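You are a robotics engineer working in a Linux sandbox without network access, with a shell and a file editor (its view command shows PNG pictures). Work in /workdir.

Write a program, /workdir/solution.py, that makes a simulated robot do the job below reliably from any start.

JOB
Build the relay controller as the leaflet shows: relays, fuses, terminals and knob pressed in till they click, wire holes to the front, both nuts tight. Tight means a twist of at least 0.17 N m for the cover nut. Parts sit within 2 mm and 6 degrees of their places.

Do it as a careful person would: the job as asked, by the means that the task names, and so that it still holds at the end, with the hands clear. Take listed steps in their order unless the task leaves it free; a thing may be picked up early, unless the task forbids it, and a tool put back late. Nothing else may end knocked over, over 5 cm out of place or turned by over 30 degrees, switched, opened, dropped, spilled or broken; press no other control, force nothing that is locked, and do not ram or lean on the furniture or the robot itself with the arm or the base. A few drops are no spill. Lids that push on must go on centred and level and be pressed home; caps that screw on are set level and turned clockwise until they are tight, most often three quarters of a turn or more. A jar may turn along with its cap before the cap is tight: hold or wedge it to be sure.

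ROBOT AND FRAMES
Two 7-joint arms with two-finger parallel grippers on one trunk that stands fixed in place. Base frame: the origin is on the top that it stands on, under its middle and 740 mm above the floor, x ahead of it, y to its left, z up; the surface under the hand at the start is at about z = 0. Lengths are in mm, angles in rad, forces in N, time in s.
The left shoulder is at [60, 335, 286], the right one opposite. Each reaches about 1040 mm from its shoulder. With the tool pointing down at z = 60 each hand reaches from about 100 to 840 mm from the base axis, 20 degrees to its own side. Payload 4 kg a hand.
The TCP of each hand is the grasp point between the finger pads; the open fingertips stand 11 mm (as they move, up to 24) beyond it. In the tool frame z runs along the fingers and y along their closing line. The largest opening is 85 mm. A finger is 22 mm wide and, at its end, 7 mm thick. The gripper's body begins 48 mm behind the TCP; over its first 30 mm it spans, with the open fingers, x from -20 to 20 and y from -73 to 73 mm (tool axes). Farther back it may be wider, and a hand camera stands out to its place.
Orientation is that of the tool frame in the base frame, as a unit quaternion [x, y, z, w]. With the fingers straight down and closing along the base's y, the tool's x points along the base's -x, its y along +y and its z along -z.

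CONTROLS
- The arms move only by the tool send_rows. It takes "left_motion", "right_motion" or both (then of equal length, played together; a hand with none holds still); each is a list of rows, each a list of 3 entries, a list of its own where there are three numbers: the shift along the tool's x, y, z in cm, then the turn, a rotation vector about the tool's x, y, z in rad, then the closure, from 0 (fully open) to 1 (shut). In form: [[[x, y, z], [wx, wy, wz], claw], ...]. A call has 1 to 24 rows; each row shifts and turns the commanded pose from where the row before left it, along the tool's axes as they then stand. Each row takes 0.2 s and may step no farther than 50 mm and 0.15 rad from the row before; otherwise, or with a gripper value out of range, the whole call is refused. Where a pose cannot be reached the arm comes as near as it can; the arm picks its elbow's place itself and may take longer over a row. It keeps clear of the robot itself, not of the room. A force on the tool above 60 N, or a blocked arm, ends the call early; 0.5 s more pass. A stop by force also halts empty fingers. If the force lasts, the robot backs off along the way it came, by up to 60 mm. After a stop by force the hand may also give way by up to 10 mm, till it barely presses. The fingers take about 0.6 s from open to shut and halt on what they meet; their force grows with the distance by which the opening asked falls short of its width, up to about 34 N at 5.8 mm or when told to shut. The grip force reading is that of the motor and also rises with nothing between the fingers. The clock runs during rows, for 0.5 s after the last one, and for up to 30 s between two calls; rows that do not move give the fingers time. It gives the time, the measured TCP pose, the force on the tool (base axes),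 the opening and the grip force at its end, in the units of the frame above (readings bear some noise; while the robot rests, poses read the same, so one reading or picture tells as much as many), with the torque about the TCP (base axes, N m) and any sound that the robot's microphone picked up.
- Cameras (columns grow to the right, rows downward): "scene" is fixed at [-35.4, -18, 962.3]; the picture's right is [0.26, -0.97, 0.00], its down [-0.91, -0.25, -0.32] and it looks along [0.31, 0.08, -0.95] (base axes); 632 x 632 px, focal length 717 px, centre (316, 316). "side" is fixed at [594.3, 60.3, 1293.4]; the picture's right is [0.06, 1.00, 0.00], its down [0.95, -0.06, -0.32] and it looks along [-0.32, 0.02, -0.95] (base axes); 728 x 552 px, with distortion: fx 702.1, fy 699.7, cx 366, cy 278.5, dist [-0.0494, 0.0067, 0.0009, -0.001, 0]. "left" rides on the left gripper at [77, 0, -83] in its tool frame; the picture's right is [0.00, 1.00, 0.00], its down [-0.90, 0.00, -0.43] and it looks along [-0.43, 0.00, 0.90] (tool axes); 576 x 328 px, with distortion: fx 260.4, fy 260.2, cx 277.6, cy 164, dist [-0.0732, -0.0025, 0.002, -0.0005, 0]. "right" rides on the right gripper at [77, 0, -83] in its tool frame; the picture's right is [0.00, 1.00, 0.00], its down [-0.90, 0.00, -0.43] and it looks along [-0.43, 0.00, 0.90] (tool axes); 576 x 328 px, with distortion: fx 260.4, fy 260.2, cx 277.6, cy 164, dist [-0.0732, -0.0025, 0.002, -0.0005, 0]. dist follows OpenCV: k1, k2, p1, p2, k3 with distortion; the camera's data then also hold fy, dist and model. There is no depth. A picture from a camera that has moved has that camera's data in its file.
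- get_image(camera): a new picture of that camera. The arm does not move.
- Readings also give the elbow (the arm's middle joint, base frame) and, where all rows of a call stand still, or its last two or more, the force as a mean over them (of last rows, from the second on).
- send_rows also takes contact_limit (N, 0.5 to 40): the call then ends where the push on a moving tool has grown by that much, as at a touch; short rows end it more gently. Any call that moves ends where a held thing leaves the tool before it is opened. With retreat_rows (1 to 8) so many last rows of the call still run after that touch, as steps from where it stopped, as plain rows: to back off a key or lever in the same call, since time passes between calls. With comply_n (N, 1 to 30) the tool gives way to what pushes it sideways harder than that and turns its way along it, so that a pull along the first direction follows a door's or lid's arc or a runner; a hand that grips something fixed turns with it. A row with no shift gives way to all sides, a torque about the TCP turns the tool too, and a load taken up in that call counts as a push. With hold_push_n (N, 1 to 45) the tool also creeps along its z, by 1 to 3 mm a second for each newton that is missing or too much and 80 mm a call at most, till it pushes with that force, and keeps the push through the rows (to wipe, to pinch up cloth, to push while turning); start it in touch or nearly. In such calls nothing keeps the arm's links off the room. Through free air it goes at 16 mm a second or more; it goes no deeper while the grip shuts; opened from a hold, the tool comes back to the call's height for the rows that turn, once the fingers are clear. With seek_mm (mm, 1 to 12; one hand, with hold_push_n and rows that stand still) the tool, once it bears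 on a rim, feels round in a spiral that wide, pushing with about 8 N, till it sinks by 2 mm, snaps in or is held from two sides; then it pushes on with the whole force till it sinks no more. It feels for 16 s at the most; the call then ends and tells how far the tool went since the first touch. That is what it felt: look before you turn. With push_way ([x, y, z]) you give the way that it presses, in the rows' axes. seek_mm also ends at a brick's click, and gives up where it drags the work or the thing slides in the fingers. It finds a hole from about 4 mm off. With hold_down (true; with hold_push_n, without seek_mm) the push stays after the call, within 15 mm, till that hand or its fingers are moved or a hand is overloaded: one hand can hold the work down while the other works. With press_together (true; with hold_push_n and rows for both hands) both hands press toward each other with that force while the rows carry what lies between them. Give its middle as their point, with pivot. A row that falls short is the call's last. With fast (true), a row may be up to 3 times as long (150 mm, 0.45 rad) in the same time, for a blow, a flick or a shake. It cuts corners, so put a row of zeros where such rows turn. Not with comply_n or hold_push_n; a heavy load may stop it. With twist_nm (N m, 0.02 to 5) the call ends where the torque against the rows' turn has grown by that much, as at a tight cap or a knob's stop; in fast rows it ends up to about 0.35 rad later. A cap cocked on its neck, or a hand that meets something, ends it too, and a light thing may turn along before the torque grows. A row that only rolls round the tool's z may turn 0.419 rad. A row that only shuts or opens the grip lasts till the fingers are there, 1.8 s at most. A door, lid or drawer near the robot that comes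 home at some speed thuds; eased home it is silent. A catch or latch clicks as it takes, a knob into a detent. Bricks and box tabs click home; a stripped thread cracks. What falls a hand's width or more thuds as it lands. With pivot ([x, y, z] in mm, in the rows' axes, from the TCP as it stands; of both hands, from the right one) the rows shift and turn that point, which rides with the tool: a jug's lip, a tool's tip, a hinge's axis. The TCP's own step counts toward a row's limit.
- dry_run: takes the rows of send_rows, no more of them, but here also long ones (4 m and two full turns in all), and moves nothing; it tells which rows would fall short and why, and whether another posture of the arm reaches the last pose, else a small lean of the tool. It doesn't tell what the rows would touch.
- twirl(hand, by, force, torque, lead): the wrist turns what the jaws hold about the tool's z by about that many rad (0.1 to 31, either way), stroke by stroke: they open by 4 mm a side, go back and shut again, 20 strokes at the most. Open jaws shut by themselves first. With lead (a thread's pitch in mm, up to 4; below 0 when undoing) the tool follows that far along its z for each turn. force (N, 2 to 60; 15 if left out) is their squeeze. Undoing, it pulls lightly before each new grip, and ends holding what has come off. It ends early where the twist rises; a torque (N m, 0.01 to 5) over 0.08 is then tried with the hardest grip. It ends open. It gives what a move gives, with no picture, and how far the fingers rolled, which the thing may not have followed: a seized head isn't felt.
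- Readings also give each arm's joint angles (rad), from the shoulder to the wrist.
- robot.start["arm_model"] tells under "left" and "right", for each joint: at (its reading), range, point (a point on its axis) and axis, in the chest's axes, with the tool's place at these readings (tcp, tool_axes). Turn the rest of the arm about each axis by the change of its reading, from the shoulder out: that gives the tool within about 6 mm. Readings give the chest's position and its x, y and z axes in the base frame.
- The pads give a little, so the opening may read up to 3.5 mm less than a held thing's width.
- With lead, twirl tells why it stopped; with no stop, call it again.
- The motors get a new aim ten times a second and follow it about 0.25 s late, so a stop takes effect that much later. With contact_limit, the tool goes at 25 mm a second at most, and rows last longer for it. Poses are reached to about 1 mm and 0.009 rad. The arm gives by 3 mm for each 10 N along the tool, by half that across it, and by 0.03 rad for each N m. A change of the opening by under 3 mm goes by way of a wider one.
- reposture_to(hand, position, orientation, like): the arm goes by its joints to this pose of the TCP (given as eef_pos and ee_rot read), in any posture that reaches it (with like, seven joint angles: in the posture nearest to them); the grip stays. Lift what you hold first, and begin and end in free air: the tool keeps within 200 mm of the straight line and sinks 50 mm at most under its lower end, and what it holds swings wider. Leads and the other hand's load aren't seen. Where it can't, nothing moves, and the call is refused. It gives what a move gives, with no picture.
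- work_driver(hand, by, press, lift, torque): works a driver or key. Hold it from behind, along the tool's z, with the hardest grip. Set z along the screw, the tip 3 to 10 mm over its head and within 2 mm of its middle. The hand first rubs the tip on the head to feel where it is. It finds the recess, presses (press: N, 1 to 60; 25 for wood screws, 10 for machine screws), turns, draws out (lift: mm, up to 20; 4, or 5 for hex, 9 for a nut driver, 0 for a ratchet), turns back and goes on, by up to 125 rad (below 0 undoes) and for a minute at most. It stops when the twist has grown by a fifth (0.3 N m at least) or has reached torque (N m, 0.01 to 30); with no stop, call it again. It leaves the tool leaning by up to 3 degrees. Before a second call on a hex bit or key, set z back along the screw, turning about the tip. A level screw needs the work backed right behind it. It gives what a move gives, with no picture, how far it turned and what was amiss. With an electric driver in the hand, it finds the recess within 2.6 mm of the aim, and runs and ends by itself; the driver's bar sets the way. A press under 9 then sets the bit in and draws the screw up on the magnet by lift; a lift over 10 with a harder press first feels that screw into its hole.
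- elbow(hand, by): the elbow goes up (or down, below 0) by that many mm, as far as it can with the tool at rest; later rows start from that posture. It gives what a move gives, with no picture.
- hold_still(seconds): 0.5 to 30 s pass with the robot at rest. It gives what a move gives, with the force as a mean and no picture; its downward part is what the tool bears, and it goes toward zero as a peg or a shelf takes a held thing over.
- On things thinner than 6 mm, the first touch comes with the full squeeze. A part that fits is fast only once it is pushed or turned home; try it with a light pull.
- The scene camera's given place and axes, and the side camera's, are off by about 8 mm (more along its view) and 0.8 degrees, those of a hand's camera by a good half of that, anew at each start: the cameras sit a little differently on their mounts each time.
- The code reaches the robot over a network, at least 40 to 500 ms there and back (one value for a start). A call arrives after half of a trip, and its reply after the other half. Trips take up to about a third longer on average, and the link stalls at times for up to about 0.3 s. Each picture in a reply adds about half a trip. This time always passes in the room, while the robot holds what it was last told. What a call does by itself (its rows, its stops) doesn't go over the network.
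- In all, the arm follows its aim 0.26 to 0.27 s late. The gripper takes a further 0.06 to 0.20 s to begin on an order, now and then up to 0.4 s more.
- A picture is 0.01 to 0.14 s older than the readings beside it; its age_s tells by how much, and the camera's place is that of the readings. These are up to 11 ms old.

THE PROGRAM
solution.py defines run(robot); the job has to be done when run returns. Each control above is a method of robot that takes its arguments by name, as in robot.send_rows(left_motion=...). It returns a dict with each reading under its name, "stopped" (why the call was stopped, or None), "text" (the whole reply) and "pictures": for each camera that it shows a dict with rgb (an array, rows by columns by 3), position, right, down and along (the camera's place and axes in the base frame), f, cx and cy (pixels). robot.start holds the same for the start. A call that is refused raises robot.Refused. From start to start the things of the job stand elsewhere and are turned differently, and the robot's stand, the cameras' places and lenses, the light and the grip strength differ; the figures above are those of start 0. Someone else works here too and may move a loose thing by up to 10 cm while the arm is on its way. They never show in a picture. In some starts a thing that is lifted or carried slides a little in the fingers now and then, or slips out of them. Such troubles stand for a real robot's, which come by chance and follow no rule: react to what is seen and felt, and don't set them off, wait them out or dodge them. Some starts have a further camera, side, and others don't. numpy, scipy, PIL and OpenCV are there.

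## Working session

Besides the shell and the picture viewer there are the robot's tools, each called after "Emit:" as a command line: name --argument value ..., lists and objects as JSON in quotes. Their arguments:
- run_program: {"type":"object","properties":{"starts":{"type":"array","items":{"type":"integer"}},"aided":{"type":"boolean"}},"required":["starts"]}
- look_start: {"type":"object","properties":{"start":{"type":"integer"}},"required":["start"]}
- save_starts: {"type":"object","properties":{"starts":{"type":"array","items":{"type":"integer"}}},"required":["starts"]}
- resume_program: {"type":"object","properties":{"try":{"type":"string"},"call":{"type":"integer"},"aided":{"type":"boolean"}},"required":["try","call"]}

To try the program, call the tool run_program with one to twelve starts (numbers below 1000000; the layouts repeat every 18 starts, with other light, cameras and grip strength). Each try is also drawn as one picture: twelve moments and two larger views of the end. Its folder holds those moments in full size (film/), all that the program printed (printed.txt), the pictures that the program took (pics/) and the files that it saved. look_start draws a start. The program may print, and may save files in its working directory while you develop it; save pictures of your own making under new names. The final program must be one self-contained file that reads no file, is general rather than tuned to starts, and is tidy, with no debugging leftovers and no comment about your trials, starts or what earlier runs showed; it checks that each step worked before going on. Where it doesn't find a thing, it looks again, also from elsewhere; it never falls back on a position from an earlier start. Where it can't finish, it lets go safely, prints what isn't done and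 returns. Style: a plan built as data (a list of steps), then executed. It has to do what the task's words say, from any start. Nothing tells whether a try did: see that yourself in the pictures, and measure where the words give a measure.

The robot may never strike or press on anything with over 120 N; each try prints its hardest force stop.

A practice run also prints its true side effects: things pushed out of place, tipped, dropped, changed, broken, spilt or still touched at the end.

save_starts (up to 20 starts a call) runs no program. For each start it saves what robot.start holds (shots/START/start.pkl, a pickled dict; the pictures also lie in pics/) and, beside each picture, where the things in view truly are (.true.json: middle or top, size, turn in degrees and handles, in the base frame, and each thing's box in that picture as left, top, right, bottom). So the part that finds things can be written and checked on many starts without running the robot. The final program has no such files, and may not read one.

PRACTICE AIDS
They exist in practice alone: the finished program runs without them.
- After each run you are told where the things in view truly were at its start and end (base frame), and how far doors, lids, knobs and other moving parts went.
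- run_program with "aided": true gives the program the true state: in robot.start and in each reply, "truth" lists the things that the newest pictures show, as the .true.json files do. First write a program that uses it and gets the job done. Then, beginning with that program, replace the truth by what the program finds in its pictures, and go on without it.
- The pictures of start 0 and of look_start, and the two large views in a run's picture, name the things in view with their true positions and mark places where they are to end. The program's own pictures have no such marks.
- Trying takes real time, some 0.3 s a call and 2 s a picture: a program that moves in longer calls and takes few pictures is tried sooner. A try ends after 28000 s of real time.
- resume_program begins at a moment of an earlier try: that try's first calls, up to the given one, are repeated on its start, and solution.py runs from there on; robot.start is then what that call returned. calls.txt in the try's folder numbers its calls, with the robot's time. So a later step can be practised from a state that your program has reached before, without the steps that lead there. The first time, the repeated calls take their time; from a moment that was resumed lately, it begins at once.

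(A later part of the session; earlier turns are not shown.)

```bash
cd /workdir && cat src/c_vision.py src/d_scene.py
```

```text
# ---------------------------------------------------------------- pictures

MOUNT = frame((77, 0, -83), np.array([(0, 1, 0), (-0.9029, 0, -0.4298), (-0.4298, 0, 0.9029)]).T)
GAMMA = 2.2
LYING = np.array([0, 0, 0.5, 30, 30, 0.01])  # how far a pose may be off: three turns, three shifts
STANDING = np.array([0, 0, 0.5, 30, 30, 30])
FREE = np.array([0.5, 0.5, 0.5, 30, 30, 30])


def ramp(values, low, high):
    return np.clip((values - low) / (high - low), 0, 1)


def filled(shape, outlines):
    mask = np.zeros(shape, np.uint8)
    for outline in outlines:
        cv2.fillConvexPoly(mask, cv2.convexHull(np.round(outline).astype(np.int32)), 1)
    return mask


class View:
    """A picture from a hand camera. The lens object holds that camera's calibration."""

    def __init__(self, picture, lens, opening):
        self.lens, self.opening = lens, opening
        self.rgb = picture["rgb"].astype(np.float32)
        self.light = cv2.GaussianBlur((self.rgb / 255) ** GAMMA, (0, 0), 0.6)
        u, _, v = np.linalg.svd(np.array([picture[axis] for axis in ("right", "down", "along")], float).T)
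        self.tool = frame(picture["position"], u @ v) @ inv(MOUNT)
        self.focal = np.array([picture["f"], picture.get("fy", picture["f"])], float)
        self.centre = np.array([picture["cx"], picture["cy"]], float)
        self.warp = np.array(picture.get("dist", np.zeros(5)), float)
        self.size = np.array(self.rgb.shape[1::-1])
        fingers = [apply(self.tool_pose, solid) for solid in gripper_solids(opening)[:10]]
        self.inside = np.pad(np.ones(self.size[::-1] - 6, bool), 3)
        self.clear = self.inside & ~self.covered(fingers, lens.doubt)
        self.cache, self.floor = {}, None

    @property
    def tool_pose(self):
        return shifted(self.tool, self.lens.offset)

    @property
    def pose(self):
        return self.tool_pose @ self.lens.mount

    @property
    def eye(self):
        return self.pose[:3, 3]

    def distort(self, xy):
        k1, k2, p1, p2, k3 = self.warp
        x, y = xy[..., 0], xy[..., 1]
        r = np.minimum(x * x + y * y, 3)
        gain = 1 + r * (k1 + r * (k2 + r * k3))
        return np.stack([x * gain + 2 * p1 * x * y + p2 * (r + 2 * x * x),
                         y * gain + 2 * p2 * x * y + p1 * (r + 2 * y * y)], -1)

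    def project(self, points):
        pose = self.pose
        q = (points - pose[:3, 3]) @ pose[:3, :3]
        return self.distort(q[..., :2] / np.maximum(q[..., 2:], 5)) * self.focal + self.centre

    def ray(self, pixels):
        xy = seen = (np.asarray(pixels, float) - self.centre) / self.focal
        for _ in range(8):
            xy = xy + seen - self.distort(xy)
        return unit(np.concatenate([xy, np.ones_like(xy[..., :1])], -1) @ self.pose[:3, :3].T)

    def at_height(self, pixels, z):
        ray = self.ray(pixels)
        return self.eye + ray * (z - self.eye[2]) / np.minimum(ray[..., 2:], -0.05)

    def pick(self, image, pixels):
        index = np.minimum(np.maximum(pixels + 0.5, 0), self.size - 1).astype(int)
        return image[index[..., 1], index[..., 0]]

    def shows(self, points):
        return self.pick(self.clear, self.project(points))

    def covered(self, solids, margin):
        mask = filled(self.size[::-1], [self.project(solid) for solid in solids])
        return cv2.dilate(mask, np.ones((2 * margin + 1,) * 2, np.uint8)) > 0

    def without(self, solids, margin=2, floor=None):
        """The same picture with these solids masked out; a floor (a height map) hides what is behind its steps."""
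        view = copy.copy(self)
        view.clear, view.floor = self.clear & ~self.covered(solids, margin), floor
        return view

    def with_fingers(self):
        """The same picture with nothing masked out, to see what lies between the fingers."""
        view = copy.copy(self)
        view.clear = self.inside
        return view

    def colour(self, name):
        """How much each pixel looks like that colour, from 0 to 1."""
        if "hsv" not in self.cache:
            balanced = cv2.GaussianBlur(self.rgb, (0, 0), 0.6) * self.lens.balance / 255
            self.cache["hsv"] = cv2.split(cv2.cvtColor(balanced, cv2.COLOR_RGB2HSV))
        if name not in self.cache:
            self.cache[name] = COLOURS[name](*self.cache["hsv"]).astype(np.float32)
        return self.cache[name]

    def evidence(self, colour, low, high):
        """For 16 outward directions, how well each pixel of a cut-out suits an inner edge, then an outline."""
        cut = np.ix_(*(np.clip(np.arange(low[i], high[i]), 0, self.size[i] - 1) for i in (1, 0)))
        dv, du = np.gradient(cv2.GaussianBlur(self.rgb[cut], (0, 0), 0.9), axis=(0, 1))
        uu, uv, vv = (du * du).sum(2), (du * dv).sum(2), (dv * dv).sum(2)
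        peak = cv2.dilate(np.sqrt(uu + vv), np.ones((5, 5))) + 4
        slopes = [np.sqrt(np.maximum(c * c * uu + 2 * c * s * uv + s * s * vv, 0)) for c, s in COMPASS[:8]]
        edges = np.stack([np.maximum(slopes[i] - 0.6 * slopes[i - 4], 0) / peak for i in range(8)] * 2)
        if colour is None:
            return np.concatenate([edges, edges])
        dv, du = np.gradient(cv2.GaussianBlur(self.colour(colour)[cut], (0, 0), 1.2))
        steps = np.stack([np.clip(-4 * (c * du + s * dv), -0.5, 1) for c, s in COMPASS])
        return np.concatenate([edges, 0.6 * (edges + steps)])

    def edges_of(self, shape, T):
        """Visible edge points: in the room, in the picture, their normals there, and outline flags."""
        points, directions, outward = shape.seen_from(apply(inv(T), self.eye))
        points = apply(T, points)
        pixels, ahead, beside = self.project(points + np.array([0 * outward, directions, outward]) @ T[:3, :3].T / 10)
        normals = unit(ahead - pixels)[:, ::-1] * (1, -1)
        normals[((beside - pixels) * normals).sum(1) < 0] *= -1
        keep = self.pick(self.clear, pixels)
        if self.floor is not None:
            way = points + unit(self.eye - points) * np.array([3, 6, 10])[:, None, None]
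            keep &= (way[..., 2] > self.floor[cells(way)] - 1).all(0)
        return points[keep], pixels[keep], normals[keep], outward.any(1)[keep]

    def misfit(self, shape, T, reach):
        """Edge points, their distance (px) from the picture's edges, its change per mm, and weights."""
        points, pixels, normals, _ = self.edges_of(shape, T)
        if not len(points):
            return points, np.zeros(0), np.zeros((0, 3)), np.zeros(0)
        steps = np.arange(-reach - 1, reach + 1.01, 0.5)
        across = pixels[:, None] + normals[:, None] * steps[:, None]
        along = 0.7 * normals[:, None, ::-1] * (1, -1)
        profile = sum(cv2.remap(self.light, (across + s * along).astype(np.float32), None, cv2.INTER_CUBIC)
                      for s in (1, -1)) / 2
        slope = norm(profile[:, 2:] - profile[:, :-2], axis=2)
        shown = 255 * np.maximum(profile, 0) ** (1 / GAMMA)
        contrast = norm(shown[:, 3:-1] - shown[:, 1:-3], axis=2)
        peaks = (slope[:, 1:-1] >= slope[:, 2:]) & (slope[:, 1:-1] > slope[:, :-2])
        merit = peaks * np.minimum(contrast, 15 + contrast / 3) * np.exp(-(steps[2:-2] / reach) ** 2)
        i, k = np.arange(len(points)), merit.argmax(1)
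        a, b, c = slope[i, k], slope[i, k + 1], slope[i, k + 2]
        weights = ramp(contrast[i, k], 3, 18) * peaks[i, k]
        found = steps[k + 2] + np.clip(0.25 * (a - c) / np.minimum(a - 2 * b + c, -1e-9), -0.5, 0.5)
        change = ((self.project(points + 0.01 * np.eye(3)[:, None]) - pixels) * normals).sum(2).T
        return points, -found, change / 0.01, weights


class Lens:
    """What has been learned of one hand camera: its true mount and its colour balance."""

    def __init__(self):
        self.mount = MOUNT
        self.offset = np.zeros(3)  # of the tool's reading from where the camera's data put the tool
        self.balance = np.ones(3, np.float32)
        self.doubt = 14  # pixels kept clear around the fingers

    def balance_on(self, views, plate):
        """The dark mat around the plate serves as a grey card."""
        ring = apply(plate, [(x, y, -8) for x in range(-90, 91, 5) for y in range(-115, 116, 5) if abs(x) > 70 or abs(y) > 100])
        pixels = np.vstack([view.pick(view.rgb, view.project(ring[view.shows(ring)])) for view in views])
        grey = pixels[(np.ptp(pixels, axis=1) < 0.25 * pixels.max(1)) & (pixels.max(1) < 135)]
        if len(grey) > 50:
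            middle = np.median(grey, 0)
            self.balance = ((78 * middle.mean()) ** 0.5 / middle).astype(np.float32)
        for view in views:
            view.cache.clear()


def hue_near(hue, middle, width):
    return ramp(abs((hue - middle + 180) % 360 - 180), width + 6, width - 2)


COMPASS = np.array([(np.cos(a), np.sin(a)) for a in np.arange(16) * np.pi / 8], np.float32)
COLOURS = {
    "orange": lambda h, s, v: hue_near(h, 31, 11) * ramp(s, 0.3, 0.48) * ramp(v, 0.1, 0.18),
    "stripe": lambda h, s, v: hue_near(h, 20, 12) * ramp(s, 0.2, 0.4) * ramp(v, 0.25, 0.4),
    "red": lambda h, s, v: hue_near(h, 0, 11) * ramp(s, 0.3, 0.48) * ramp(v, 0.1, 0.18),
    "green": lambda h, s, v: hue_near(h, 130, 32) * ramp(s, 0.14, 0.3) * ramp(v, 0.08, 0.16),
    "blue": lambda h, s, v: hue_near(h, 232, 17) * ramp(s, 0.2, 0.4) * ramp(v, 0.1, 0.18),
    "pink": lambda h, s, v: hue_near(h, 0, 22) * ramp(s, 0.06, 0.12) * ramp(s, 0.42, 0.34) * ramp(v, 0.4, 0.5),
    "pale": lambda h, s, v: ramp(v, 0.33, 0.5) * np.maximum(ramp(s, 0.16, 0.08), hue_near(h, 60, 35) * ramp(s, 0.32, 0.24)),
    "grey": lambda h, s, v: ramp(v, 0.48, 0.4) * ramp(s, 0.22, 0.14),
    "black": lambda h, s, v: ramp(v, 0.28, 0.18) * ramp(s * v, 0.08, 0.05),
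}
COLOUR_OF = {"spacer": "pale", "nut": None, "knob": "black", "relay": "orange", "blue fuse": "blue",
             "red fuse": "red", "green terminal": "green", "supply terminal": "black", "board": None,
             "cover": "pale", "plate": None}


def blobs(mask, least):
    """The pixel lists of a mask's connected patches."""
    count, labels, stats, _ = cv2.connectedComponentsWithStats(mask.astype(np.uint8))
    return [np.argwhere(labels[y:y + h, x:x + w] == i)[:, ::-1] + (x, y)
            for i, (x, y, w, h, area) in enumerate(stats) if i and area >= least]


def moved_by(T, twist):
    return frame(T[:3, 3] + twist[3:], turn(twist[:3]) @ T[:3, :3])


def robust(misses, weights, reach):
    return weights / (1 + (misses / max(0.35, reach / 4)) ** 2)


def fit(views, shape, T, slack, reaches=(4, 3, 2, 2, 2), axes=np.eye(3)):
    """The pose near T at which the shape's edges lie on those of the pictures."""
    basis = np.kron(np.eye(2), axes) * slack
    state = np.zeros(6)
    for reach in reaches:
        H, g = 0.5 * np.eye(6), 0.5 * state
        for view in views:
            points, misses, change, weights = view.misfit(shape, T, reach)
            J = np.hstack([np.cross(points - T[:3, 3], change), change]) @ basis
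            weights = robust(misses, weights, reach)
            H, g = H + J.T @ (J * weights[:, None]), g + J.T @ (weights * misses)
        step = -np.linalg.solve(H, g)
        state, T = state + step, moved_by(T, basis @ step)
    return T


def support(views, shape, T):
    """The share of the shape's visible edges that the pictures bear out."""
    misfits = [view.misfit(shape, T, 2) for view in views]
    borne = np.concatenate([np.sqrt(weights) * ramp(abs(misses), 1.1, 0.5) for _, misses, _, weights in misfits])
    return float(borne.sum() / max(len(borne), 20))


def match(views, shape, colour, poses, radius, axes=np.eye(3)[:2]):
    """Slides each pose along two axes to where it suits the pictures best; gives (score, pose), best first."""
    middle = np.mean([apply(T, shape.edges[:, :3].mean(0)) for T in poses], 0)
    step = min(norm(middle - view.eye) / view.focal[0] for view in views)
    reach = np.arange(-np.ceil(radius / step), np.ceil(radius / step) + 1) * step
    shifts = np.stack(np.meshgrid(reach, reach), -1).reshape(-1, 2) @ axes
    totals, counts = np.zeros((len(poses), len(shifts))), np.full(len(poses), 10.0)
    for view in views:
        edges = [view.edges_of(shape, T) for T in poses]
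        everywhere = np.vstack([pixels for _, pixels, _, _ in edges])
        if not len(everywhere):
            continue
        moves = np.round(np.clip(view.project(middle + shifts) - view.project(middle), -99, 99)).astype(int)
        low = (everywhere.min(0) + moves.min(0)).astype(int) - 4
        maps = view.evidence(colour, low, (everywhere.max(0) + moves.max(0)).astype(int) + 5)
        strides = np.array([1, maps.shape[2]])
        for i, (_, pixels, normals, outline) in enumerate(edges):
            way = np.round(np.arctan2(normals[:, 1], normals[:, 0]) * 8 / np.pi).astype(int) % 16 + 16 * outline
            index = way * maps[0].size + (np.round(pixels).astype(int) - low) @ strides
            totals[i] += maps.ravel()[index[:, None] + moves @ strides].sum(0)
            counts[i] += len(pixels)
    found = [(total.max() / count, shifted(T, shifts[total.argmax()])) for total, count, T in zip(totals, counts, poses)]
    return sorted(found, key=lambda entry: -entry[0])


def calibrate(lens, views, shape, seen, height):
    """Fits a camera's mount and the pose of a level thing at a known height to what several views suggest."""
    marks = np.vstack(shape.hulls())
    sightings = [apply(inv(view.pose) @ T, marks) for view, T in zip(views, seen)]
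    T = shifted(seen[0], (height - seen[0][2, 3]) * Z)
    for reach in (0, 0, 0, 5, 4, 3, 3, 2, 2, 2):
        H, g = np.diag([1e3] * 3 + [0.01] * 3 + [1e12, 1e12, 1, 0.001, 0.001, 1e9]), np.zeros(12)
        for view, sighting in zip(views, sightings):
            if reach:
                points, misses, change, weights = view.misfit(shape, T, reach)
                weights = robust(misses, weights, reach)
            else:
                points, change = np.repeat(apply(T, marks), 3, 0), np.tile(np.eye(3), (len(marks), 1))
                misses = (apply(T, marks) - apply(view.pose, sighting)).ravel()
                weights = np.ones(len(misses))
            R = view.pose[:3, :3]
            J = np.hstack([-np.cross(points - view.eye, change) @ R, -change @ R,
                           np.cross(points - T[:3, 3], change), change])
            H, g = H + J.T @ (J * weights[:, None]), g + J.T @ (weights * misses)
        step = -np.linalg.solve(H, g)
        lens.mount, T = lens.mount @ frame(step[3:6], turn(step[:3])), moved_by(T, step[6:])
    return T


# ---------------------------------------------------------------- what lies where

MAT_TOP, PAD_TOP, PLATE_TOP = 8.0, 14.0, 15.8
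MAT_SIZE, PAD_SIZE = (249, 679), (179, 189)
MAP_CORNER, MAP_SIZE = np.array([-100, -620]), np.array([850, 1280])  # 1 mm cells
SMALL = [kind for kind in SIZES if kind not in ("board", "cover")]
LEAST_SCORE = 0.4
ROBOT = [corners((-100, -50, 0), (50, 50, 75)), corners((-100, -28, 0), (62, 28, 130)), corners((-60, -20, 0), (5, 20, 900)),
< truncated lines 294-301 >
        self.shape = SHAPES[kind]

    @property
    def middle(self):
        return apply(self.pose, (0, 0, SIZES[self.kind][2] / 2))

    def solids(self):
        return solids_of(self.shape, self.pose)


def solids_of(shape, T):
    return [apply(T, hull) for hull in shape.hulls()]


def cells(points):
    """Row and column of the height map under each point."""
    index = np.clip(np.round(np.asarray(points)[..., :2] - MAP_CORNER), 0, MAP_SIZE - 1).astype(int)
    return index[..., 0], index[..., 1]


def raised(heights, points):
    """A copy of a height map that reaches up to these points, which lie about a cell apart."""
    tops = np.zeros_like(heights)
    np.maximum.at(tops, cells(points), points[:, 2])
    return np.maximum(heights, cv2.morphologyEx(tops, cv2.MORPH_CLOSE, np.ones((3, 3))))


def with_slabs(heights, slabs):
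    """A copy of a height map with flat-topped solids standing in it."""
    for slab in slabs:
        heights = np.maximum(heights, filled(heights.shape, [np.stack(cells(slab)[::-1], 1)]) * np.float32(slab[:, 2].max()))
    return heights


def widened(heights, margin):
    return cv2.dilate(heights, cv2.getStructuringElement(cv2.MORPH_ELLIPSE if margin < 5 else cv2.MORPH_RECT, (2 * margin + 1,) * 2))


def clearance(heights, T, points):
    """How high the lowest of the points of a thing at T is above a height map."""
    points = apply(T, points)
    return (points[:, 2] - heights[cells(points)]).min()


def resting_poses(kind, spot, toppled):
    """The ways in which a small part may stand on the floor at that spot, or else lie there."""
    dx, dy, dz = SIZES[kind]
    on_front, on_back, upset, on_left, on_right = (turn(rad(v)) for v in (-90 * Y, 90 * Y, 180 * Y, -90 * X, 90 * X))
    sweep = 1 if kind in ROUND else 360 if kind in WIRE_HOLES else 180
    if not toppled:
        rests = [(np.eye(3), dz, sweep)]
    elif kind in ("spacer", "nut"):
        rests = [(on_back, dx, 180)]
    else:
        rests = [(upset, dz, sweep), (on_back, dx, 360)] + [(on_left, dy, 360)] * (kind != "knob")
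        rests += [(on_front, dx, 360), (on_right, dy, 360)] * (kind in WIRE_HOLES)
    return [level(spot + height / 2 * Z, yaw) @ frame(R=R) @ frame((0, 0, -dz / 2))
            for R, height, sweep in rests for yaw in rad(np.arange(0, sweep, 15))]


def score_of(views, shape, colour, T):
    return 0.6 * match(views, shape, colour, [T], 0.1)[0][0] + 0.4 * support(views, shape, T)


def best_pose(views, kind, poses, radius, slack=LYING, keep=4, shape=None):
    """The best of some guesses once slid and fitted to the pictures, as a Thing; None if none is good."""
    shape, colour, things = shape or SHAPES[kind], COLOUR_OF[kind], []
    for _, T in match(views, shape, colour, poses, radius)[:keep] if poses else ():
        T = match(views, shape, colour, [T], 4)[0][1]
        T = fit(views, shape, T, slack, (3, 2, 2) if kind in SMALL else (5, 4, 3, 3, 2, 2))
        things.append(Thing(kind, T, score_of(views, shape, colour, T) - 0.04 * round(1 - T[2, 2])))
    return best_of(things)


def best_of(things):
    return max((thing for thing in things if thing and thing.score > LEAST_SCORE), key=lambda t: t.score, default=None)


def patches(view, mask, z, least, most, length=np.inf):
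    """The patches of a mask, laid on the plane at height z, whose area (mm2) and length are in range."""
    found = []
    for pixels in blobs(mask & view.clear, 5):
        points = view.at_height(pixels, z)
        a, b = view.at_height(pixels.mean(0) + np.eye(2), z) - view.at_height(pixels.mean(0), z)
        if least < len(pixels) * norm(np.cross(a, b)) < most and np.ptp(points, axis=0).max() < length:
            found.append((pixels.mean(0), points))
    return found


def closed(mask, size):
    return cv2.morphologyEx(mask.astype(np.uint8), cv2.MORPH_CLOSE, np.ones((size, size), np.uint8)) > 0


def main_axis(points):
    return np.linalg.svd(points - points.mean(0), full_matrices=False)[2][0]


def see_plate(view, build):
    """The plate with what is built on it, found by its orange stripe."""
    found = []
    for z in (PLATE_TOP - 8, PLATE_TOP, PLATE_TOP + 8):
        for _, points in patches(view, view.colour("stripe") > 0.4, z, 50, 500, 75):
            axis = main_axis(points)
            if np.ptp(points @ axis) > 35 and np.ptp(points @ np.cross(axis, Z)) < 14:
                poses = [level(points.mean(0), yaw) @ frame((56, 0, 0))
                         for yaw in np.arctan2(axis[1], axis[0]) + rad(np.array([-92, -90, -88, 88, 90, 92]))]
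                poses = [T for T in poses if view.shows(apply(T, build.edges[:, :3] * (1, 1, 0))).mean() > 0.55]
                found.append(best_pose([view], "plate", poses, 9, STANDING, 1, build))
    return best_of(found)


def see_cover(view):
    """The cover, found by its dark label in a pale field."""
    value = cv2.GaussianBlur(view.rgb[..., 1], (0, 0), 1)
    dark = value < 0.72 * cv2.dilate(value, np.ones((25, 25)))
    poses = []
    for _, points in patches(view, closed(dark, 3) & (view.colour("blue") < 0.5), 66, 900, 2600, 85):
        axis = main_axis(points)
        if np.ptp(points @ axis) > 50 and np.ptp(points @ np.cross(axis, Z)) < 42:
            for yaw in np.arctan2(axis[1], axis[0]) + rad(np.array([-94, -90, -86, 86, 90, 94])):
                poses.append(level(points.mean(0), yaw) @ frame((0, -16, -58)))
    return best_pose([view], "cover", poses, 13, STANDING, 2)


def see_board(view):
    """The board, found by its two green sockets; it may lie tilted."""
    sockets = [points.mean(0) for _, points in patches(view, closed(view.colour("green") > 0.4, 5), 24, 150, 1100, 50)]
    tilts = [turn(rad(size) * np.array([np.cos(a), np.sin(a), 0]))
             for size, n in ((0, 1), (7, 6), (14, 12)) for a in np.arange(n) * 2 * np.pi / n]
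    return best_of(best_pose([view], "board", [
        level((a + b) / 2, np.arctan2(*(a - b)[1::-1]) + spin) @ frame(R=R) @ frame((35, 0, -6))
        for R in tilts for spin in rad(np.array([-92, -88, 88, 92]))], 11, FREE, 6)
        for i, a in enumerate(sockets) for b in sockets[:i] if 42 < norm(a - b) < 59)


class Scene:
    """The table as far as it is known: the ground, the loose parts and the controller so far."""

    def __init__(self):
        self.ground, self.mapped = with_slabs(np.zeros(MAP_SIZE, np.float32), ROBOT), False
        self.things = []
        self.plate = None
        self.fitted = ()

    def all_of(self, kind):
        return [thing for thing in self.things if thing.kind == kind]

    @property
    def build(self):
        return assembly(self.fitted)

    def heights(self, things=None):
        placed = [(thing.shape, thing.pose) for thing in (self.things if things is None else things)]
        if self.plate is not None:
            placed += [(SHAPES[kind], self.plate @ frame(place)) for kind, place in (("plate", (0, 0, 0)),) + self.fitted]
        return raised(self.ground, np.vstack([np.zeros((0, 3))] + [apply(T, shape_skin(shape, 0.9)) for shape, T in placed]))

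    def free_spots(self, thing):
        """Spots of level ground with room all round to set a thing down, the handiest first."""
        heights = self.heights([other for other in self.things if other is not thing])
        room = sum(cv2.distanceTransform((heights == z).astype(np.uint8), cv2.DIST_L2, 3) for z in (0, MAT_TOP))
        tall = cv2.distanceTransform((heights < 35).astype(np.uint8), cv2.DIST_L2, 3)
        x, y = np.indices(MAP_SIZE) + MAP_CORNER[:, None, None]
        merit = np.minimum(room, 50) + 0.4 * np.minimum(tall, 130) - 0.08 * np.hypot(2 * (x - 300), y - thing.middle[1])
        merit[(room < 32) | (x < 150) | (x > 480) | (abs(y) > 470)] = -np.inf
        for _ in range(3):
            at = np.unravel_index(merit.argmax(), merit.shape)
            if merit[at] > -np.inf:
                yield np.array([x[at], y[at], heights[at]], float)
            merit[np.hypot(x - x[at], y - y[at]) < 150] = -np.inf

    def large_things(self):
        return [thing for thing in self.things if thing.kind not in SMALL]

    def large_solids(self):
        return solids_of(self.build, self.plate) + [solid for thing in self.large_things() for solid in thing.solids()]

    def map_ground(self, views):
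        """Enters the mat, the foam and the standing leaflet into the height map."""
        grid = np.stack(np.meshgrid(np.arange(70, 700, 1.0), np.arange(-560, 620, 1.0), indexing="ij"), -1)
        views = [view.without(self.large_solids(), 3) for view in views]

        def regions(colour, z, close, trim):
            votes, seen = np.zeros((2, *grid.shape[:2]))
            for view in views:
                pixels = view.project(np.dstack([grid, np.full(grid.shape[:2], z)]))
                weight = view.pick(view.clear, pixels) / (1e4 + ((grid - view.eye[:2]) ** 2).sum(2)) ** 2
                votes += weight * cv2.remap(view.colour(colour), pixels.astype(np.float32), None, cv2.INTER_LINEAR)
                seen += weight
            mask = closed(votes > 0.5 * seen, close).astype(np.uint8)
            mask = cv2.morphologyEx(mask, cv2.MORPH_OPEN, np.ones((trim, trim), np.uint8))
            return sorted((grid[p[:, 1], p[:, 0]].astype(np.float32) for p in blobs(mask, 120)), key=len)[::-1]

        def slab(points, top, size=None):
            middle, sides, angle = box = cv2.minAreaRect(points)
            if size is None or norm(np.sort(sides) - size) > 40:
                return np.c_[cv2.boxPoints(box), np.full(4, top)]
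            shape = Shape(8).box(0, 0, *size, -1, 0, foot=False)
            poses = [fit(views, shape, level((*middle, top), rad(angle + spin)), LYING, (6, 5, 4, 3, 2)) for spin in (0, 90)]
            T = max(poses, key=lambda T: support(views, shape, T))
            log("slab", sides, ps(T), support(views, shape, T))  # DBG
            return solids_of(shape, T)[0].round()

        slabs = [slab(points, MAT_TOP, MAT_SIZE) for points in regions("grey", MAT_TOP, 3, 9)[:1]]
        slabs += [slab(points, *((PLATE_TOP,) if i else (PAD_TOP, PAD_SIZE)))
                  for i, points in enumerate(regions("pink", PAD_TOP, 3, 3))]
        self.ground = with_slabs(np.zeros_like(self.ground), ROBOT + slabs)
        for points in regions("pale", 0, 9, 19)[:1]:
            if len(points) > 5000:
                self.add_leaflet(cv2.convexHull(points)[:, 0])

    def add_leaflet(self, outline):
        """The leaflet rises steeply from its foot, the long side of its outline that faces the robot."""
        sides = np.roll(outline, -1, 0) - outline
        along = unit(sides[np.argmax(-sides[:, 1] - abs(sides[:, 0]))])
        back = np.array([-along[1], along[0]])
        foot = (outline @ back).min()
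        ends = outline[outline @ back < foot + 15] @ along
        x, y = np.indices(MAP_SIZE, np.float32) + MAP_CORNER[:, None, None]
        behind, beside = x * back[0] + y * back[1] - foot, x * along[0] + y * along[1]
        within = (beside > ends.min() - 12) & (beside < ends.max() + 12)
        self.ground = np.maximum(self.ground, within * np.clip(1.6 * behind + 4, 0, 260)).astype(np.float32)

    def sight(self, views, kinds, near=None, radius=np.inf, sure=0.62):
        """The small parts of these kinds that the pictures agree on, best first.
        Where a standing part scores as sure, no lying one is tried."""
        floor = self.heights(self.large_things())
        views = [view.without(self.large_solids()[1:], 1, floor) for view in views]
        suspects, found = [], []
        for kind in kinds:
            spots = [landing(view, pixel, floor, kind) for view in views for pixel in clues(view, kind)]
            spots = [spot for spot in spots if spot is not None and (near is None or norm((spot - near)[:2]) < radius)]
            while spots:
                spot = np.mean([other for other in spots if norm(other - spots[0]) < 12], 0)
                spots = [other for other in spots[1:] if norm(other - spot) > 9]
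                witnesses = [view for view in views if view.shows(spot + corners((-9, -9, 0), (9, 9, 15))).mean() > 0.7]
                if witnesses:
                    suspects.append((kind, spot, sorted(witnesses, key=lambda view: norm(view.eye - spot))[:3]))
        for toppled in (False, True):
            for kind, spot, witnesses in suspects:
                if not any(thing.score > sure and norm((thing.middle - spot)[:2]) < 12 for thing in found):
                    levels = np.unique(np.round(floor[cells(spot + 7 * np.array([0 * X, X, -X, Y, -Y]))]))
                    poses = [T for z in levels[levels < spot[2] + 9][-2:] for T in resting_poses(kind, np.r_[spot[:2], z], toppled)]
                    found += filter(None, [best_pose(witnesses, kind, poses, 8, keep=4 if toppled else 3)])
        kept = []
        for thing in sorted(found, key=lambda thing: -thing.score):
            points = apply(thing.pose, shape_skin(thing.shape, 3))
            buried = (points[:, 2] < floor[cells(points)] - 4).mean() > 0.12
            if not buried and not any(overlap(thing, other) for other in kept):
                kept.append(thing)
        return kept

    def sight_large(self, views, kind, guesses=()):
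        """The board or the cover as these pictures show it; None if they do not."""
        slack = FREE if kind == "board" else STANDING
        thing = best_pose(views, kind, list(guesses), 12, slack, 1)
        if not thing or thing.score < 0.55:
            first = best_of(map(see_board if kind == "board" else see_cover, views))
            seeing = first and [view for view in views if view.shows(first.solids()[0]).mean() > 0.4]
            thing = best_of([thing, best_pose(seeing, kind, [first.pose], 4, slack) or first if seeing else first])
        return thing


def clues(view, kind):
    """Pixels at which a small part of this kind may be."""
    dx, dy, dz = SIZES[kind]
    if kind == "nut":
        value = view.rgb.max(2).astype(np.uint8)
        stands_out = abs(value.astype(int) - cv2.medianBlur(value, 61)) > 20
        masks = [stands_out & (view.colour("pale") > 0.3), view.colour("pale") > 0.5]
    else:
        masks = [view.colour(colour) > 0.5 for colour in (("red", "black") if kind == "knob" else (COLOUR_OF[kind],))]
    return [pixel for mask in masks
            for pixel, _ in patches(view, closed(mask, 3), 20, 0.3 * dx * dy, 2.8 * dy * dz, 1.7 * norm(SIZES[kind]))]


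def landing(view, pixel, floor, kind):
    """The spot of floor under a part that is seen at this pixel."""
    heights = np.arange(75.0, -1, -1)
    line = view.at_height(np.tile(pixel, (len(heights), 1)), heights[:, None] + 0.55 * SIZES[kind][2])
    under = floor[cells(line)]
    i = np.argmax(under >= heights)
    if i > 0 and under[i] < 17 and 70 < line[i, 0] < 700 and abs(line[i, 1]) < 600:
        return np.r_[line[i, :2], under[i]]
    return None


def overlap(a, b):
    return norm((a.middle - b.middle)[:2]) < (min(SIZES[a.kind]) + min(SIZES[b.kind])) / 2
```

```bash
cd /workdir && sed -n 8,20p src/d_scene.py && cat src/e_hand.py src/f_grips.py src/g_plan.py
```

```text
SMALL = [kind for kind in SIZES if kind not in ("board", "cover")]
LEAST_SCORE = 0.4
ROBOT = [corners((-100, -50, 0), (50, 50, 75)), corners((-100, -28, 0), (62, 28, 130)), corners((-60, -20, 0), (5, 20, 900)),
         corners((0, 275, 0), (120, 385, 700)), corners((0, -385, 0), (120, -275, 700))]


class Thing:
    """A loose part as last seen."""

    def __init__(self, kind, pose, score=1.0):
        self.kind, self.pose, self.score = kind, pose, score
        self.shape = SHAPES[kind]



# ---------------------------------------------------------------- arms

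SHOULDER = np.array([60.0, 330.0, 286.0])
UPPER_ARM, FOREARM, WRIST_TO_TCP = 420.8, 314.3, 309.5
JOINT_LOW = np.array([-3.05, -2.19, -3.05, 0.25, -3.05, -2.04, -3.05])
JOINT_HIGH = np.array([3.05, 2.19, 3.05, 2.53, 3.05, 2.04, 3.05])
MIRROR = np.diag([1.0, -1.0, 1.0, 1.0])
STILL = [0.0, 0.0, 0.0]
OPEN = 85.0
CRUISE = 100.0  # nothing loose stands higher than this


def posture(side, T, swivel=0.25):
    """Joint angles that reach T with the elbow up and a little outward; None if out of reach."""
    if side == "right":
        T = MIRROR @ T @ MIRROR
    reach = T[:3, 3] - WRIST_TO_TCP * T[:3, 2] - SHOULDER
    d = norm(reach)
    if not 120 < d < UPPER_ARM + FOREARM - 1:
        return None
    along = (UPPER_ARM ** 2 - FOREARM ** 2 + d * d) / (2 * d)
    u = reach / d
    out = turn(-swivel * u) @ unit(Z - u[2] * u)
    upper = (along * u + np.sqrt(UPPER_ARM ** 2 - along ** 2) * out) / UPPER_ARM
    fore = (reach - UPPER_ARM * upper) / FOREARM
    hinge = unit(np.cross(upper, fore))
    A = np.column_stack([np.cross(hinge, upper), hinge, upper])
    B = np.column_stack([np.cross(hinge, fore), hinge, fore]).T @ T[:3, :3]
    s = 1 if A[2, 0] < 0 else -1
    return np.array([-np.arctan2(s * A[1, 2], s * A[0, 2]), s * np.arccos(A[2, 2]),
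                     np.arctan2(s * A[2, 1], -s * A[2, 0]), np.arccos(upper @ fore),
                     np.arctan2(B[1, 2], B[0, 2]), np.arccos(np.clip(B[2, 2], -1, 1)),
                     np.arctan2(-B[2, 1], B[2, 0])])


def joint_room(angles):
    """How far (rad) the arm is from a joint limit or a stretched wrist; below 0 if it cannot get there."""
    if angles is None:
        return -1.0
    room = np.minimum(angles - JOINT_LOW, JOINT_HIGH - angles)[3:]
    return min(room[0], room[1] - 1.0, room[2], room[3] - 0.15, angles[5] - 0.3)


class Hand:
    """One arm with its gripper and camera. Its load is a Thing whose pose is in the tool frame."""

    def __init__(self, robot, side, scene):
        self.robot, self.side, self.scene = robot, side, scene
        self.outward = 1 if side == "left" else -1
        self.at_ease = frame((330, 600 * self.outward, 300), downward(np.pi / 2 * self.outward))
        self.lens, self.offsets = Lens(), []
        self.strains, self.shunned = {}, []
        self.sounds = ""
        self.reading = robot.start
        self.aim = self.pose
        self.claw = 0.0
        self.load, self.held_width, self.origin = None, 0.0, None
        self.other = None
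        self.parked = False

    def read(self, name):
        return np.array(self.reading[f"{self.side}_{name}"], float)

    @property
    def pose(self):
        return frame(self.read("eef_pos"), Rotation.from_quat(self.read("ee_rot")).as_matrix())

    @property
    def width(self):
        return float(self.read("grip_width"))

    def look(self):
        view = View(self.robot.get_image(camera=self.side)["pictures"][self.side], self.lens, self.width)
        self.offsets.append(self.pose[:3, 3] - view.tool[:3, 3])
        self.lens.offset = np.median(self.offsets, 0)
        keep(self, view)  # DBG
        return view

    def command(self, control, **arguments):
        try:
            self.reading = getattr(self.robot, control)(**arguments)
        except self.robot.Refused as refusal:
            raise Blocked(f"the {self.side} arm refuses: {refusal}") from None
        self.sounds += " ".join(line for line in self.reading["text"].splitlines() if line.startswith("heard"))
        sent(self, control, arguments)  # DBG

    def send(self, rows, **options):
        self.command("send_rows", **{f"{self.side}_motion": rows}, **options)

    def follow(self, poses, **options):
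        """Sends the tool through these poses; False if it was stopped or fell short."""
        rows = []
        for T in poses:
            step = inv(self.aim) @ T
            rows.append([(step[:3, 3] / 10).tolist(), turn_vector(step).tolist(), self.claw])
            self.aim = T
        for i in range(0, len(rows), 24):
            self.send(rows[i:i + 24], **options)
            if self.reading["stopped"] or "out of reach" in self.reading["text"]:
                self.aim = self.pose
                return False
        return True

    def move(self, T, pace=30.0, **options):
        return self.follow(between(self.aim, T, pace), **options)

    def shift(self, by, pace=30.0, **options):
        return self.move(shifted(self.aim, by), pace, **options)

    def settle(self, T, within, points=((0, 0, 0),)):
        """Corrects the aim until these points of the tool frame are measured to be where T puts them."""
        for _ in range(4):
            misses = apply(T, points) - apply(self.pose, points)
            if norm(misses * (1, 1, 0.3), axis=1).max() < within:
                break
            spin = turn_vector(T @ inv(self.pose)) * (len(points) > 1)
            about = frame(apply(self.aim, points).mean(0))
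            if not self.move(about @ frame(0.7 * misses.mean(0), turn(0.7 * spin)) @ inv(about) @ self.aim):
                break

    def lower_to(self, z, force, pace=4.0):
        """Goes straight down to a height; False if it touched something first."""
        return self.shift((z - self.pose[2, 3]) * Z, pace, contact_limit=force)

    def open_to(self, width):
        self.claw = float(np.clip(1 - width / OPEN, 0, 1))
        self.send([[STILL, STILL, self.claw]])

    def strain(self, T):
        """What it costs this arm to work at T; infinite where it cannot."""
        key = np.round(T * (20, 20, 20, 0.1)).astype(int).tobytes()
        if key not in self.strains:
            room = min(joint_room(posture(self.side, shifted(T, up * Z))) for up in (0, 70))
            across = max(0.0, -self.outward * T[1, 3])
            apart = norm((T[:3, 3] - WRIST_TO_TCP * T[:3, 2])[:2] - SHOULDER[:2] * (1, -self.outward))
            cost = 3 * max(0.0, 0.35 - room) + across / 250 + max(0.0, 200 - apart) / 40
            cost += sum(1.5 for S in self.shunned if norm((S - T)[:2, 3]) < 30 and gap(S, T)[1] < 0.3)
            self.strains[key] = cost if room > 0.04 and apart > 135 else np.inf
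        return self.strains[key]

    def shun(self, T):
        """Notes that working at T has failed."""
        self.shunned.append(T)
        self.strains.clear()

    def body(self):
        """Surface points of the gripper and its load, in the tool frame."""
        load = [apply(self.load.pose, shape_skin(self.load.shape, 5))] if self.load else []
        return np.vstack([*gripper_skin(round(self.width)), *gripper_skin(round(OPEN * (1 - self.claw)))[:1], *load])

    def route(self, T):
        """Poses that lead up, across and down to T within the arm's range; None if none are found."""
        heights, body, start = widened(self.scene.heights(), 8), self.body(), self.aim
        spin = yaw_of(T[:3, :3] @ start[:3, :3].T)
        far = norm((T - start)[:2, 3]) > 90
        best, best_cost = None, np.inf
        for detour in (None, (330, 100 * self.outward), (380, 0), (420, 250 * self.outward)):
            for extra in (0, -np.sign(spin) * 2 * np.pi):
                line = [start] + between(start, T, 40, extra)
                if detour:
                    middle = line[len(line) // 2]
                    middle = frame((*detour, middle[2, 3]), middle[:3, :3])
                    line = [start] + between(start, middle, 40) + between(middle, T, 40)
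                height = max(P[2, 3] + max(18 - clearance(heights, P, body), far * (CRUISE - apply(P, body)[:, 2].min()))
                             for P in line)
                line = [shifted(P, max(0, height - P[2, 3]) * Z) for P in line]
                angles = [posture(self.side, P) for P in line]
                least = min(map(joint_room, angles[1:]))
                if least < min(0.0, joint_room(angles[0])) or any(q is None for q in angles):
                    continue
                if abs(np.diff([self.read("joint angles")] + angles, axis=0))[:, 6].max() > 2.5:
                    continue
                cost = len(line) + height / 20 + 100 * max(0, 0.1 - least)
                if cost < best_cost:
                    best, best_cost = between(start, line[0], 25) + line[1:] + between(line[-1], T, 25), cost
            if best and best_cost < 40:
                break
        return best

    def go(self, T):
        self.other.park()
        self.travel(T)

    def travel(self, T):
        """Takes the tool to T over all that stands in the way."""
        self.parked = False
        self.aim = self.pose
        route = self.route(T)
        arrived = route and self.follow(route)
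        self.check_load()
        if arrived:
            return
        try:
            if route and self.reading["stopped"]:
                raise Blocked(f"the {self.side} arm was stopped on its way")
            self.change_posture(T)
        except Blocked:
            self.shun(T)
            raise
        self.check_load()

    def change_posture(self, T):
        """Gets to T by way of a fresh posture, taken up high above the table."""
        self.move(frame((*self.aim[:2, 3], max(self.aim[2, 3], 320)), self.aim[:3, :3]))
        above = frame((*T[:2, 3], max(T[2, 3], 320)), T[:3, :3])
        like = posture(self.side, above, 0.0)
        self.command("reposture_to", hand=self.side, position=above[:3, 3].tolist(),
                     orientation=Rotation.from_matrix(T[:3, :3]).as_quat().tolist(),
                     **({} if like is None else {"like": like.tolist()}))
        self.aim = self.pose
        if not self.move(T):
            raise Blocked(f"the {self.side} arm does not get there")

    def check_load(self):
        """Notices when the load has left the fingers."""
        if self.load and self.width < self.held_width - 3:
            kind, self.load = self.load.kind, None
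            raise Trouble(f"the {kind} has slipped out of the fingers")

    def push(self, force, rows=5, **options):
        """Presses straight down with a force."""
        way = (-Z @ self.aim[:3, :3]).tolist()
        self.send([[STILL, STILL, self.claw]] * rows, hold_push_n=force, push_way=way, **options)
        self.aim = self.pose

    def let_go(self, opening):
        self.aim, self.load = self.pose, None
        self.open_to(opening)
        self.shift(45 * Z, 12)

    def park(self):
        if not self.parked:
            self.travel(self.at_ease)
            self.parked = True


# ---------------------------------------------------------------- how to hold a part

Grip = namedtuple("Grip", "pose width cost")  # pose: of the tool, in the part's frame
Carry = namedtuple("Carry", "cost hand grip taking leaving")  # with the stances at both ends
Stance = namedtuple("Stance", "cost pose opening lift")  # pose: of the part; lift: how far above it the hand must stop

# The blocks by which a part may be held: the block's frame, its size and the closing directions (degrees).
HOLDS = {kind: [(frame((0, 0, size[2] / 2)), size, (0,) if kind in ROUND else (0, 90, 180, 270) if kind in WIRE_HOLES else (0, 90))]
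         for kind, size in SIZES.items()}
HOLDS["cover"] = [(frame((0, 0, 43)), (45, 60, 30), (90, 270))]
HOLDS["board"] = [(frame((x, y, SOCKET_TOP / 2)), (SIZES[kind][0] + 4.7, SIZES[kind][1] + 4.7, SOCKET_TOP), (0, 90, 180, 270))
                  for kind, places in SOCKETS.items() for x, y in places]
for kind in ROUND:  # one that lies on its side may also be held by its two ends
    HOLDS[kind].append((frame((0, 0, SIZES[kind][2] / 2), turn(np.pi / 2 * Y)), SIZES[kind][::-1], (90, 270)))

ASIDES = (0, -4, 4, -7, 7, -10, 10, -13, 13, -16, 16)  # of the block's middle from that of the pads


@lru_cache(None)
def grips_of(kind):
    """The grips on a part, the surest first; those that its symmetry repeats are left out."""
    leans = (0, 10, 20, 32, 45, 58) + (75, 90, 110, 135, 180) * (kind in SMALL and kind not in ("spacer", "nut"))
    grips = []
    for block, (dx, dy, dz), yaws in HOLDS[kind]:
        for yaw in yaws:
            width, breadth = (dx, dy) if yaw % 180 else (dy, dx)
            on_line = kind in ROUND and not yaw
            face = np.array([(x, 0, z) for x in ([0] if on_line else np.arange(0.5 - breadth / 2, breadth / 2))
                             for z in np.arange(0.25 - dz / 2, dz / 2, 0.5)])
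            for lean in rad(np.unique(leans + tuple(-lean for lean in leans))) if block[2, 2] > 0.5 else (0,):
                R = downward(0, lean)
                x, _, z = (face @ R).T
                for aside in ASIDES[:1 if kind == "nut" and on_line else 11 if abs(lean) > 0.5 and kind in SMALL else 5]:
                    for depth in np.arange(-8, max(z) + 1, 1.0 if kind in ROUND else 2.0):
                        touch = ((abs(x - aside) <= 11) & (z <= depth)).sum() / 2
                        touch = touch if on_line else np.sqrt(touch)
                        cost = 0.25 * max(0, {"cover": 20, "nut": 7}.get(kind, 13) - touch)
                        cost += 0.04 * abs(aside) + 0.02 * max(depth, 0) + 1.5 * min(abs(lean), 1) + 0.025 * norm(block[:2, 3])
                        tool = level((0, 0, 0), rad(yaw)) @ frame(R=R) @ frame((aside, 0, depth - fingertip(width)))
                        if touch >= 6:
                            grips.append(Grip(block @ tool, width, cost))
    return sorted(grips, key=lambda grip: grip.cost)


def likenesses(kind, T):
    """The poses that look the same as T."""
    spins = np.arange(0, 360, 15 if kind in ROUND else 360 if kind in (*WIRE_HOLES, "board", "cover") else 180)
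    poses = [T @ level((0, 0, 0), spin) for spin in rad(spins)]
    flip = frame((0, 0, SIZES[kind][2]), turn(np.pi * X))
    return poses + [pose @ flip for pose in poses if kind in ("spacer", "nut")]


class Site:
    """A place where a part is taken or left, in any of some poses. Gaps are those between pad and part,
    the better first. With leeway the part may be let go that far above its place. Upright: with a plumb tool."""

    def __init__(self, scene, kind, poses, gaps, without=None, leeway=0.0, upright=False):
        self.poses, self.gaps, self.leeway = np.array(poses), gaps, leeway
        self.steepness = 0.995 if upright else 0.45
        around = scene.heights([thing for thing in scene.things if thing is not without])
        with_part = around if kind in SMALL else raised(around, apply(poses[0], shape_skin(SHAPES[kind], 0.9)))
        self.tight, self.fair, self.wide = widened(with_part, 1), widened(around, 3), widened(with_part, 7)
        self.known = {}

    def room(self, T, opening):
        """Clearance below the gripper, with the least margin to the sides and with a fair one."""
        key = np.round(T * (50, 50, 50, 4)).astype(int).tobytes(), opening
            fingers, body = gripper_skin(round(opening))
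            rest = clearance(self.wide, T, body) - 5
            self.known[key] = [min(clearance(heights, T, fingers), rest) for heights in (self.tight, self.fair)]

    def stance(self, hand, grip, like, limit=np.inf):
        """The best way for this hand to be here with this grip, turned about like a given tool pose;
        None if none costs less than the limit."""
        tools = self.poses @ grip.pose
        tips = np.array([(x, y * (grip.width / 2 + 8), fingertip(grip.width), 1) for x in (-11, 11) for y in (-1, 1)])
        tips = (tools @ tips.T).transpose(0, 2, 1)
        free = (tips[..., 2] + self.leeway > self.tight[cells(tips)]).all(1) & (tools[:, 2, 2] < -self.steepness)
        turned = np.arccos(np.clip(((tools[:, :3, :3] * like[:3, :3]).sum((1, 2)) - 1) / 2, -1, 1))
        costs = 0.6 * np.arccos(np.clip(-tools[:, 2, 2], -1, 1)) + 0.15 * turned
        best = None
        for cost, i in sorted((costs[i] + hand.strain(tools[i]), i) for i in np.flatnonzero(free & (costs < limit))):
            for k, side in enumerate(self.gaps):
                if cost + 0.3 * k < limit:
                    least, fair = self.room(tools[i], grip.width + 2 * side)
                    lift = max(0.0, 1.5 - least) if self.leeway else 0.0
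                    total = cost + 0.3 * k + 0.3 * np.clip(3.5 - fair - lift, 0, 4) + 0.2 * lift
                    if least + self.leeway > 0.8 and total < limit:
                        best, limit = Stance(total, self.poses[i], grip.width + 2 * side, lift), total
        return best


def source_site(scene, thing):
    return Site(scene, thing.kind, likenesses(thing.kind, thing.pose), (5, 3), thing)


def choose_carry(hands, kind, source, target):
    """The hand and grip that best take a part from source to target; None if there are none."""
    best, limit = None, np.inf
    for grip in grips_of(kind):
        if best and grip.cost > min(limit, best.grip.cost + 0.8):
            break
        for hand in hands:
            taking = source.stance(hand, grip, hand.at_ease, limit - grip.cost)
            leaving = taking and target.stance(hand, grip, taking.pose @ grip.pose, limit - grip.cost - taking.cost)
            if leaving:
                best = Carry(grip.cost + taking.cost + leaving.cost, hand, grip, taking, leaving)
                limit = best.cost - 0.02
    return best


def choose_stopover(hands, scene, thing, target):
    """The best carry to a free spot from which a small part can go on to the target with a new grip."""
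    kind, options = thing.kind, []
    for spot in scene.free_spots(thing):
        poses = resting_poses(kind, spot, True) + resting_poses(kind, spot, False) * (kind in ROUND)
        for up in np.unique(np.round([T[2, :3] for T in poses]), axis=0):
            same_rest = [T for T in poses if T[2, :3] @ up > 0.9]
            there = Site(scene, kind, [S for T in same_rest for S in likenesses(kind, T) if abs(S[2, :3]).max() > 0.999],
                         (5, 3), thing)
            onward = choose_carry(hands, kind, there, target)
            if onward:
                there = Site(scene, kind, likenesses(kind, onward.taking.pose), (5, 3), thing)
                carry = choose_carry(hands, kind, source_site(scene, thing), there)
                options += [carry._replace(cost=carry.cost + onward.cost)] if carry else []
        if options:
            break
    return min(options, key=lambda carry: carry.cost, default=None)


# ---------------------------------------------------------------- the plan

# place: where the part's origin ends in the plate's frame; entry: the height at which it first meets its guide.
Step = namedtuple("Step", "action kind place entry")

BOARD_TOP = 13.6
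PLUGGED = BOARD_TOP + 5.8

PLAN = [
    *(Step("slip on", "spacer", (x, y, 0.0), PIN_TOP) for x, y in PINS),
    Step("lower over studs", "board", (0, 0, BOARD_TOP), STUD_TOP + 1.6),
    *(Step("click in", kind, (x, y, PLUGGED), BOARD_TOP + SOCKET_TOP + 4) for kind, places in SOCKETS.items() for x, y in places),
    Step("lower over studs", "cover", (0, 0, 0.0), STUD_TOP - 10),
    *(Step("screw on", "nut", (x, y, 58.0), STUD_TOP) for x, y in STUDS),
    Step("click in", "knob", (*SHAFT, 60.0), BOARD_TOP + SHAFT_TOP),
]
```

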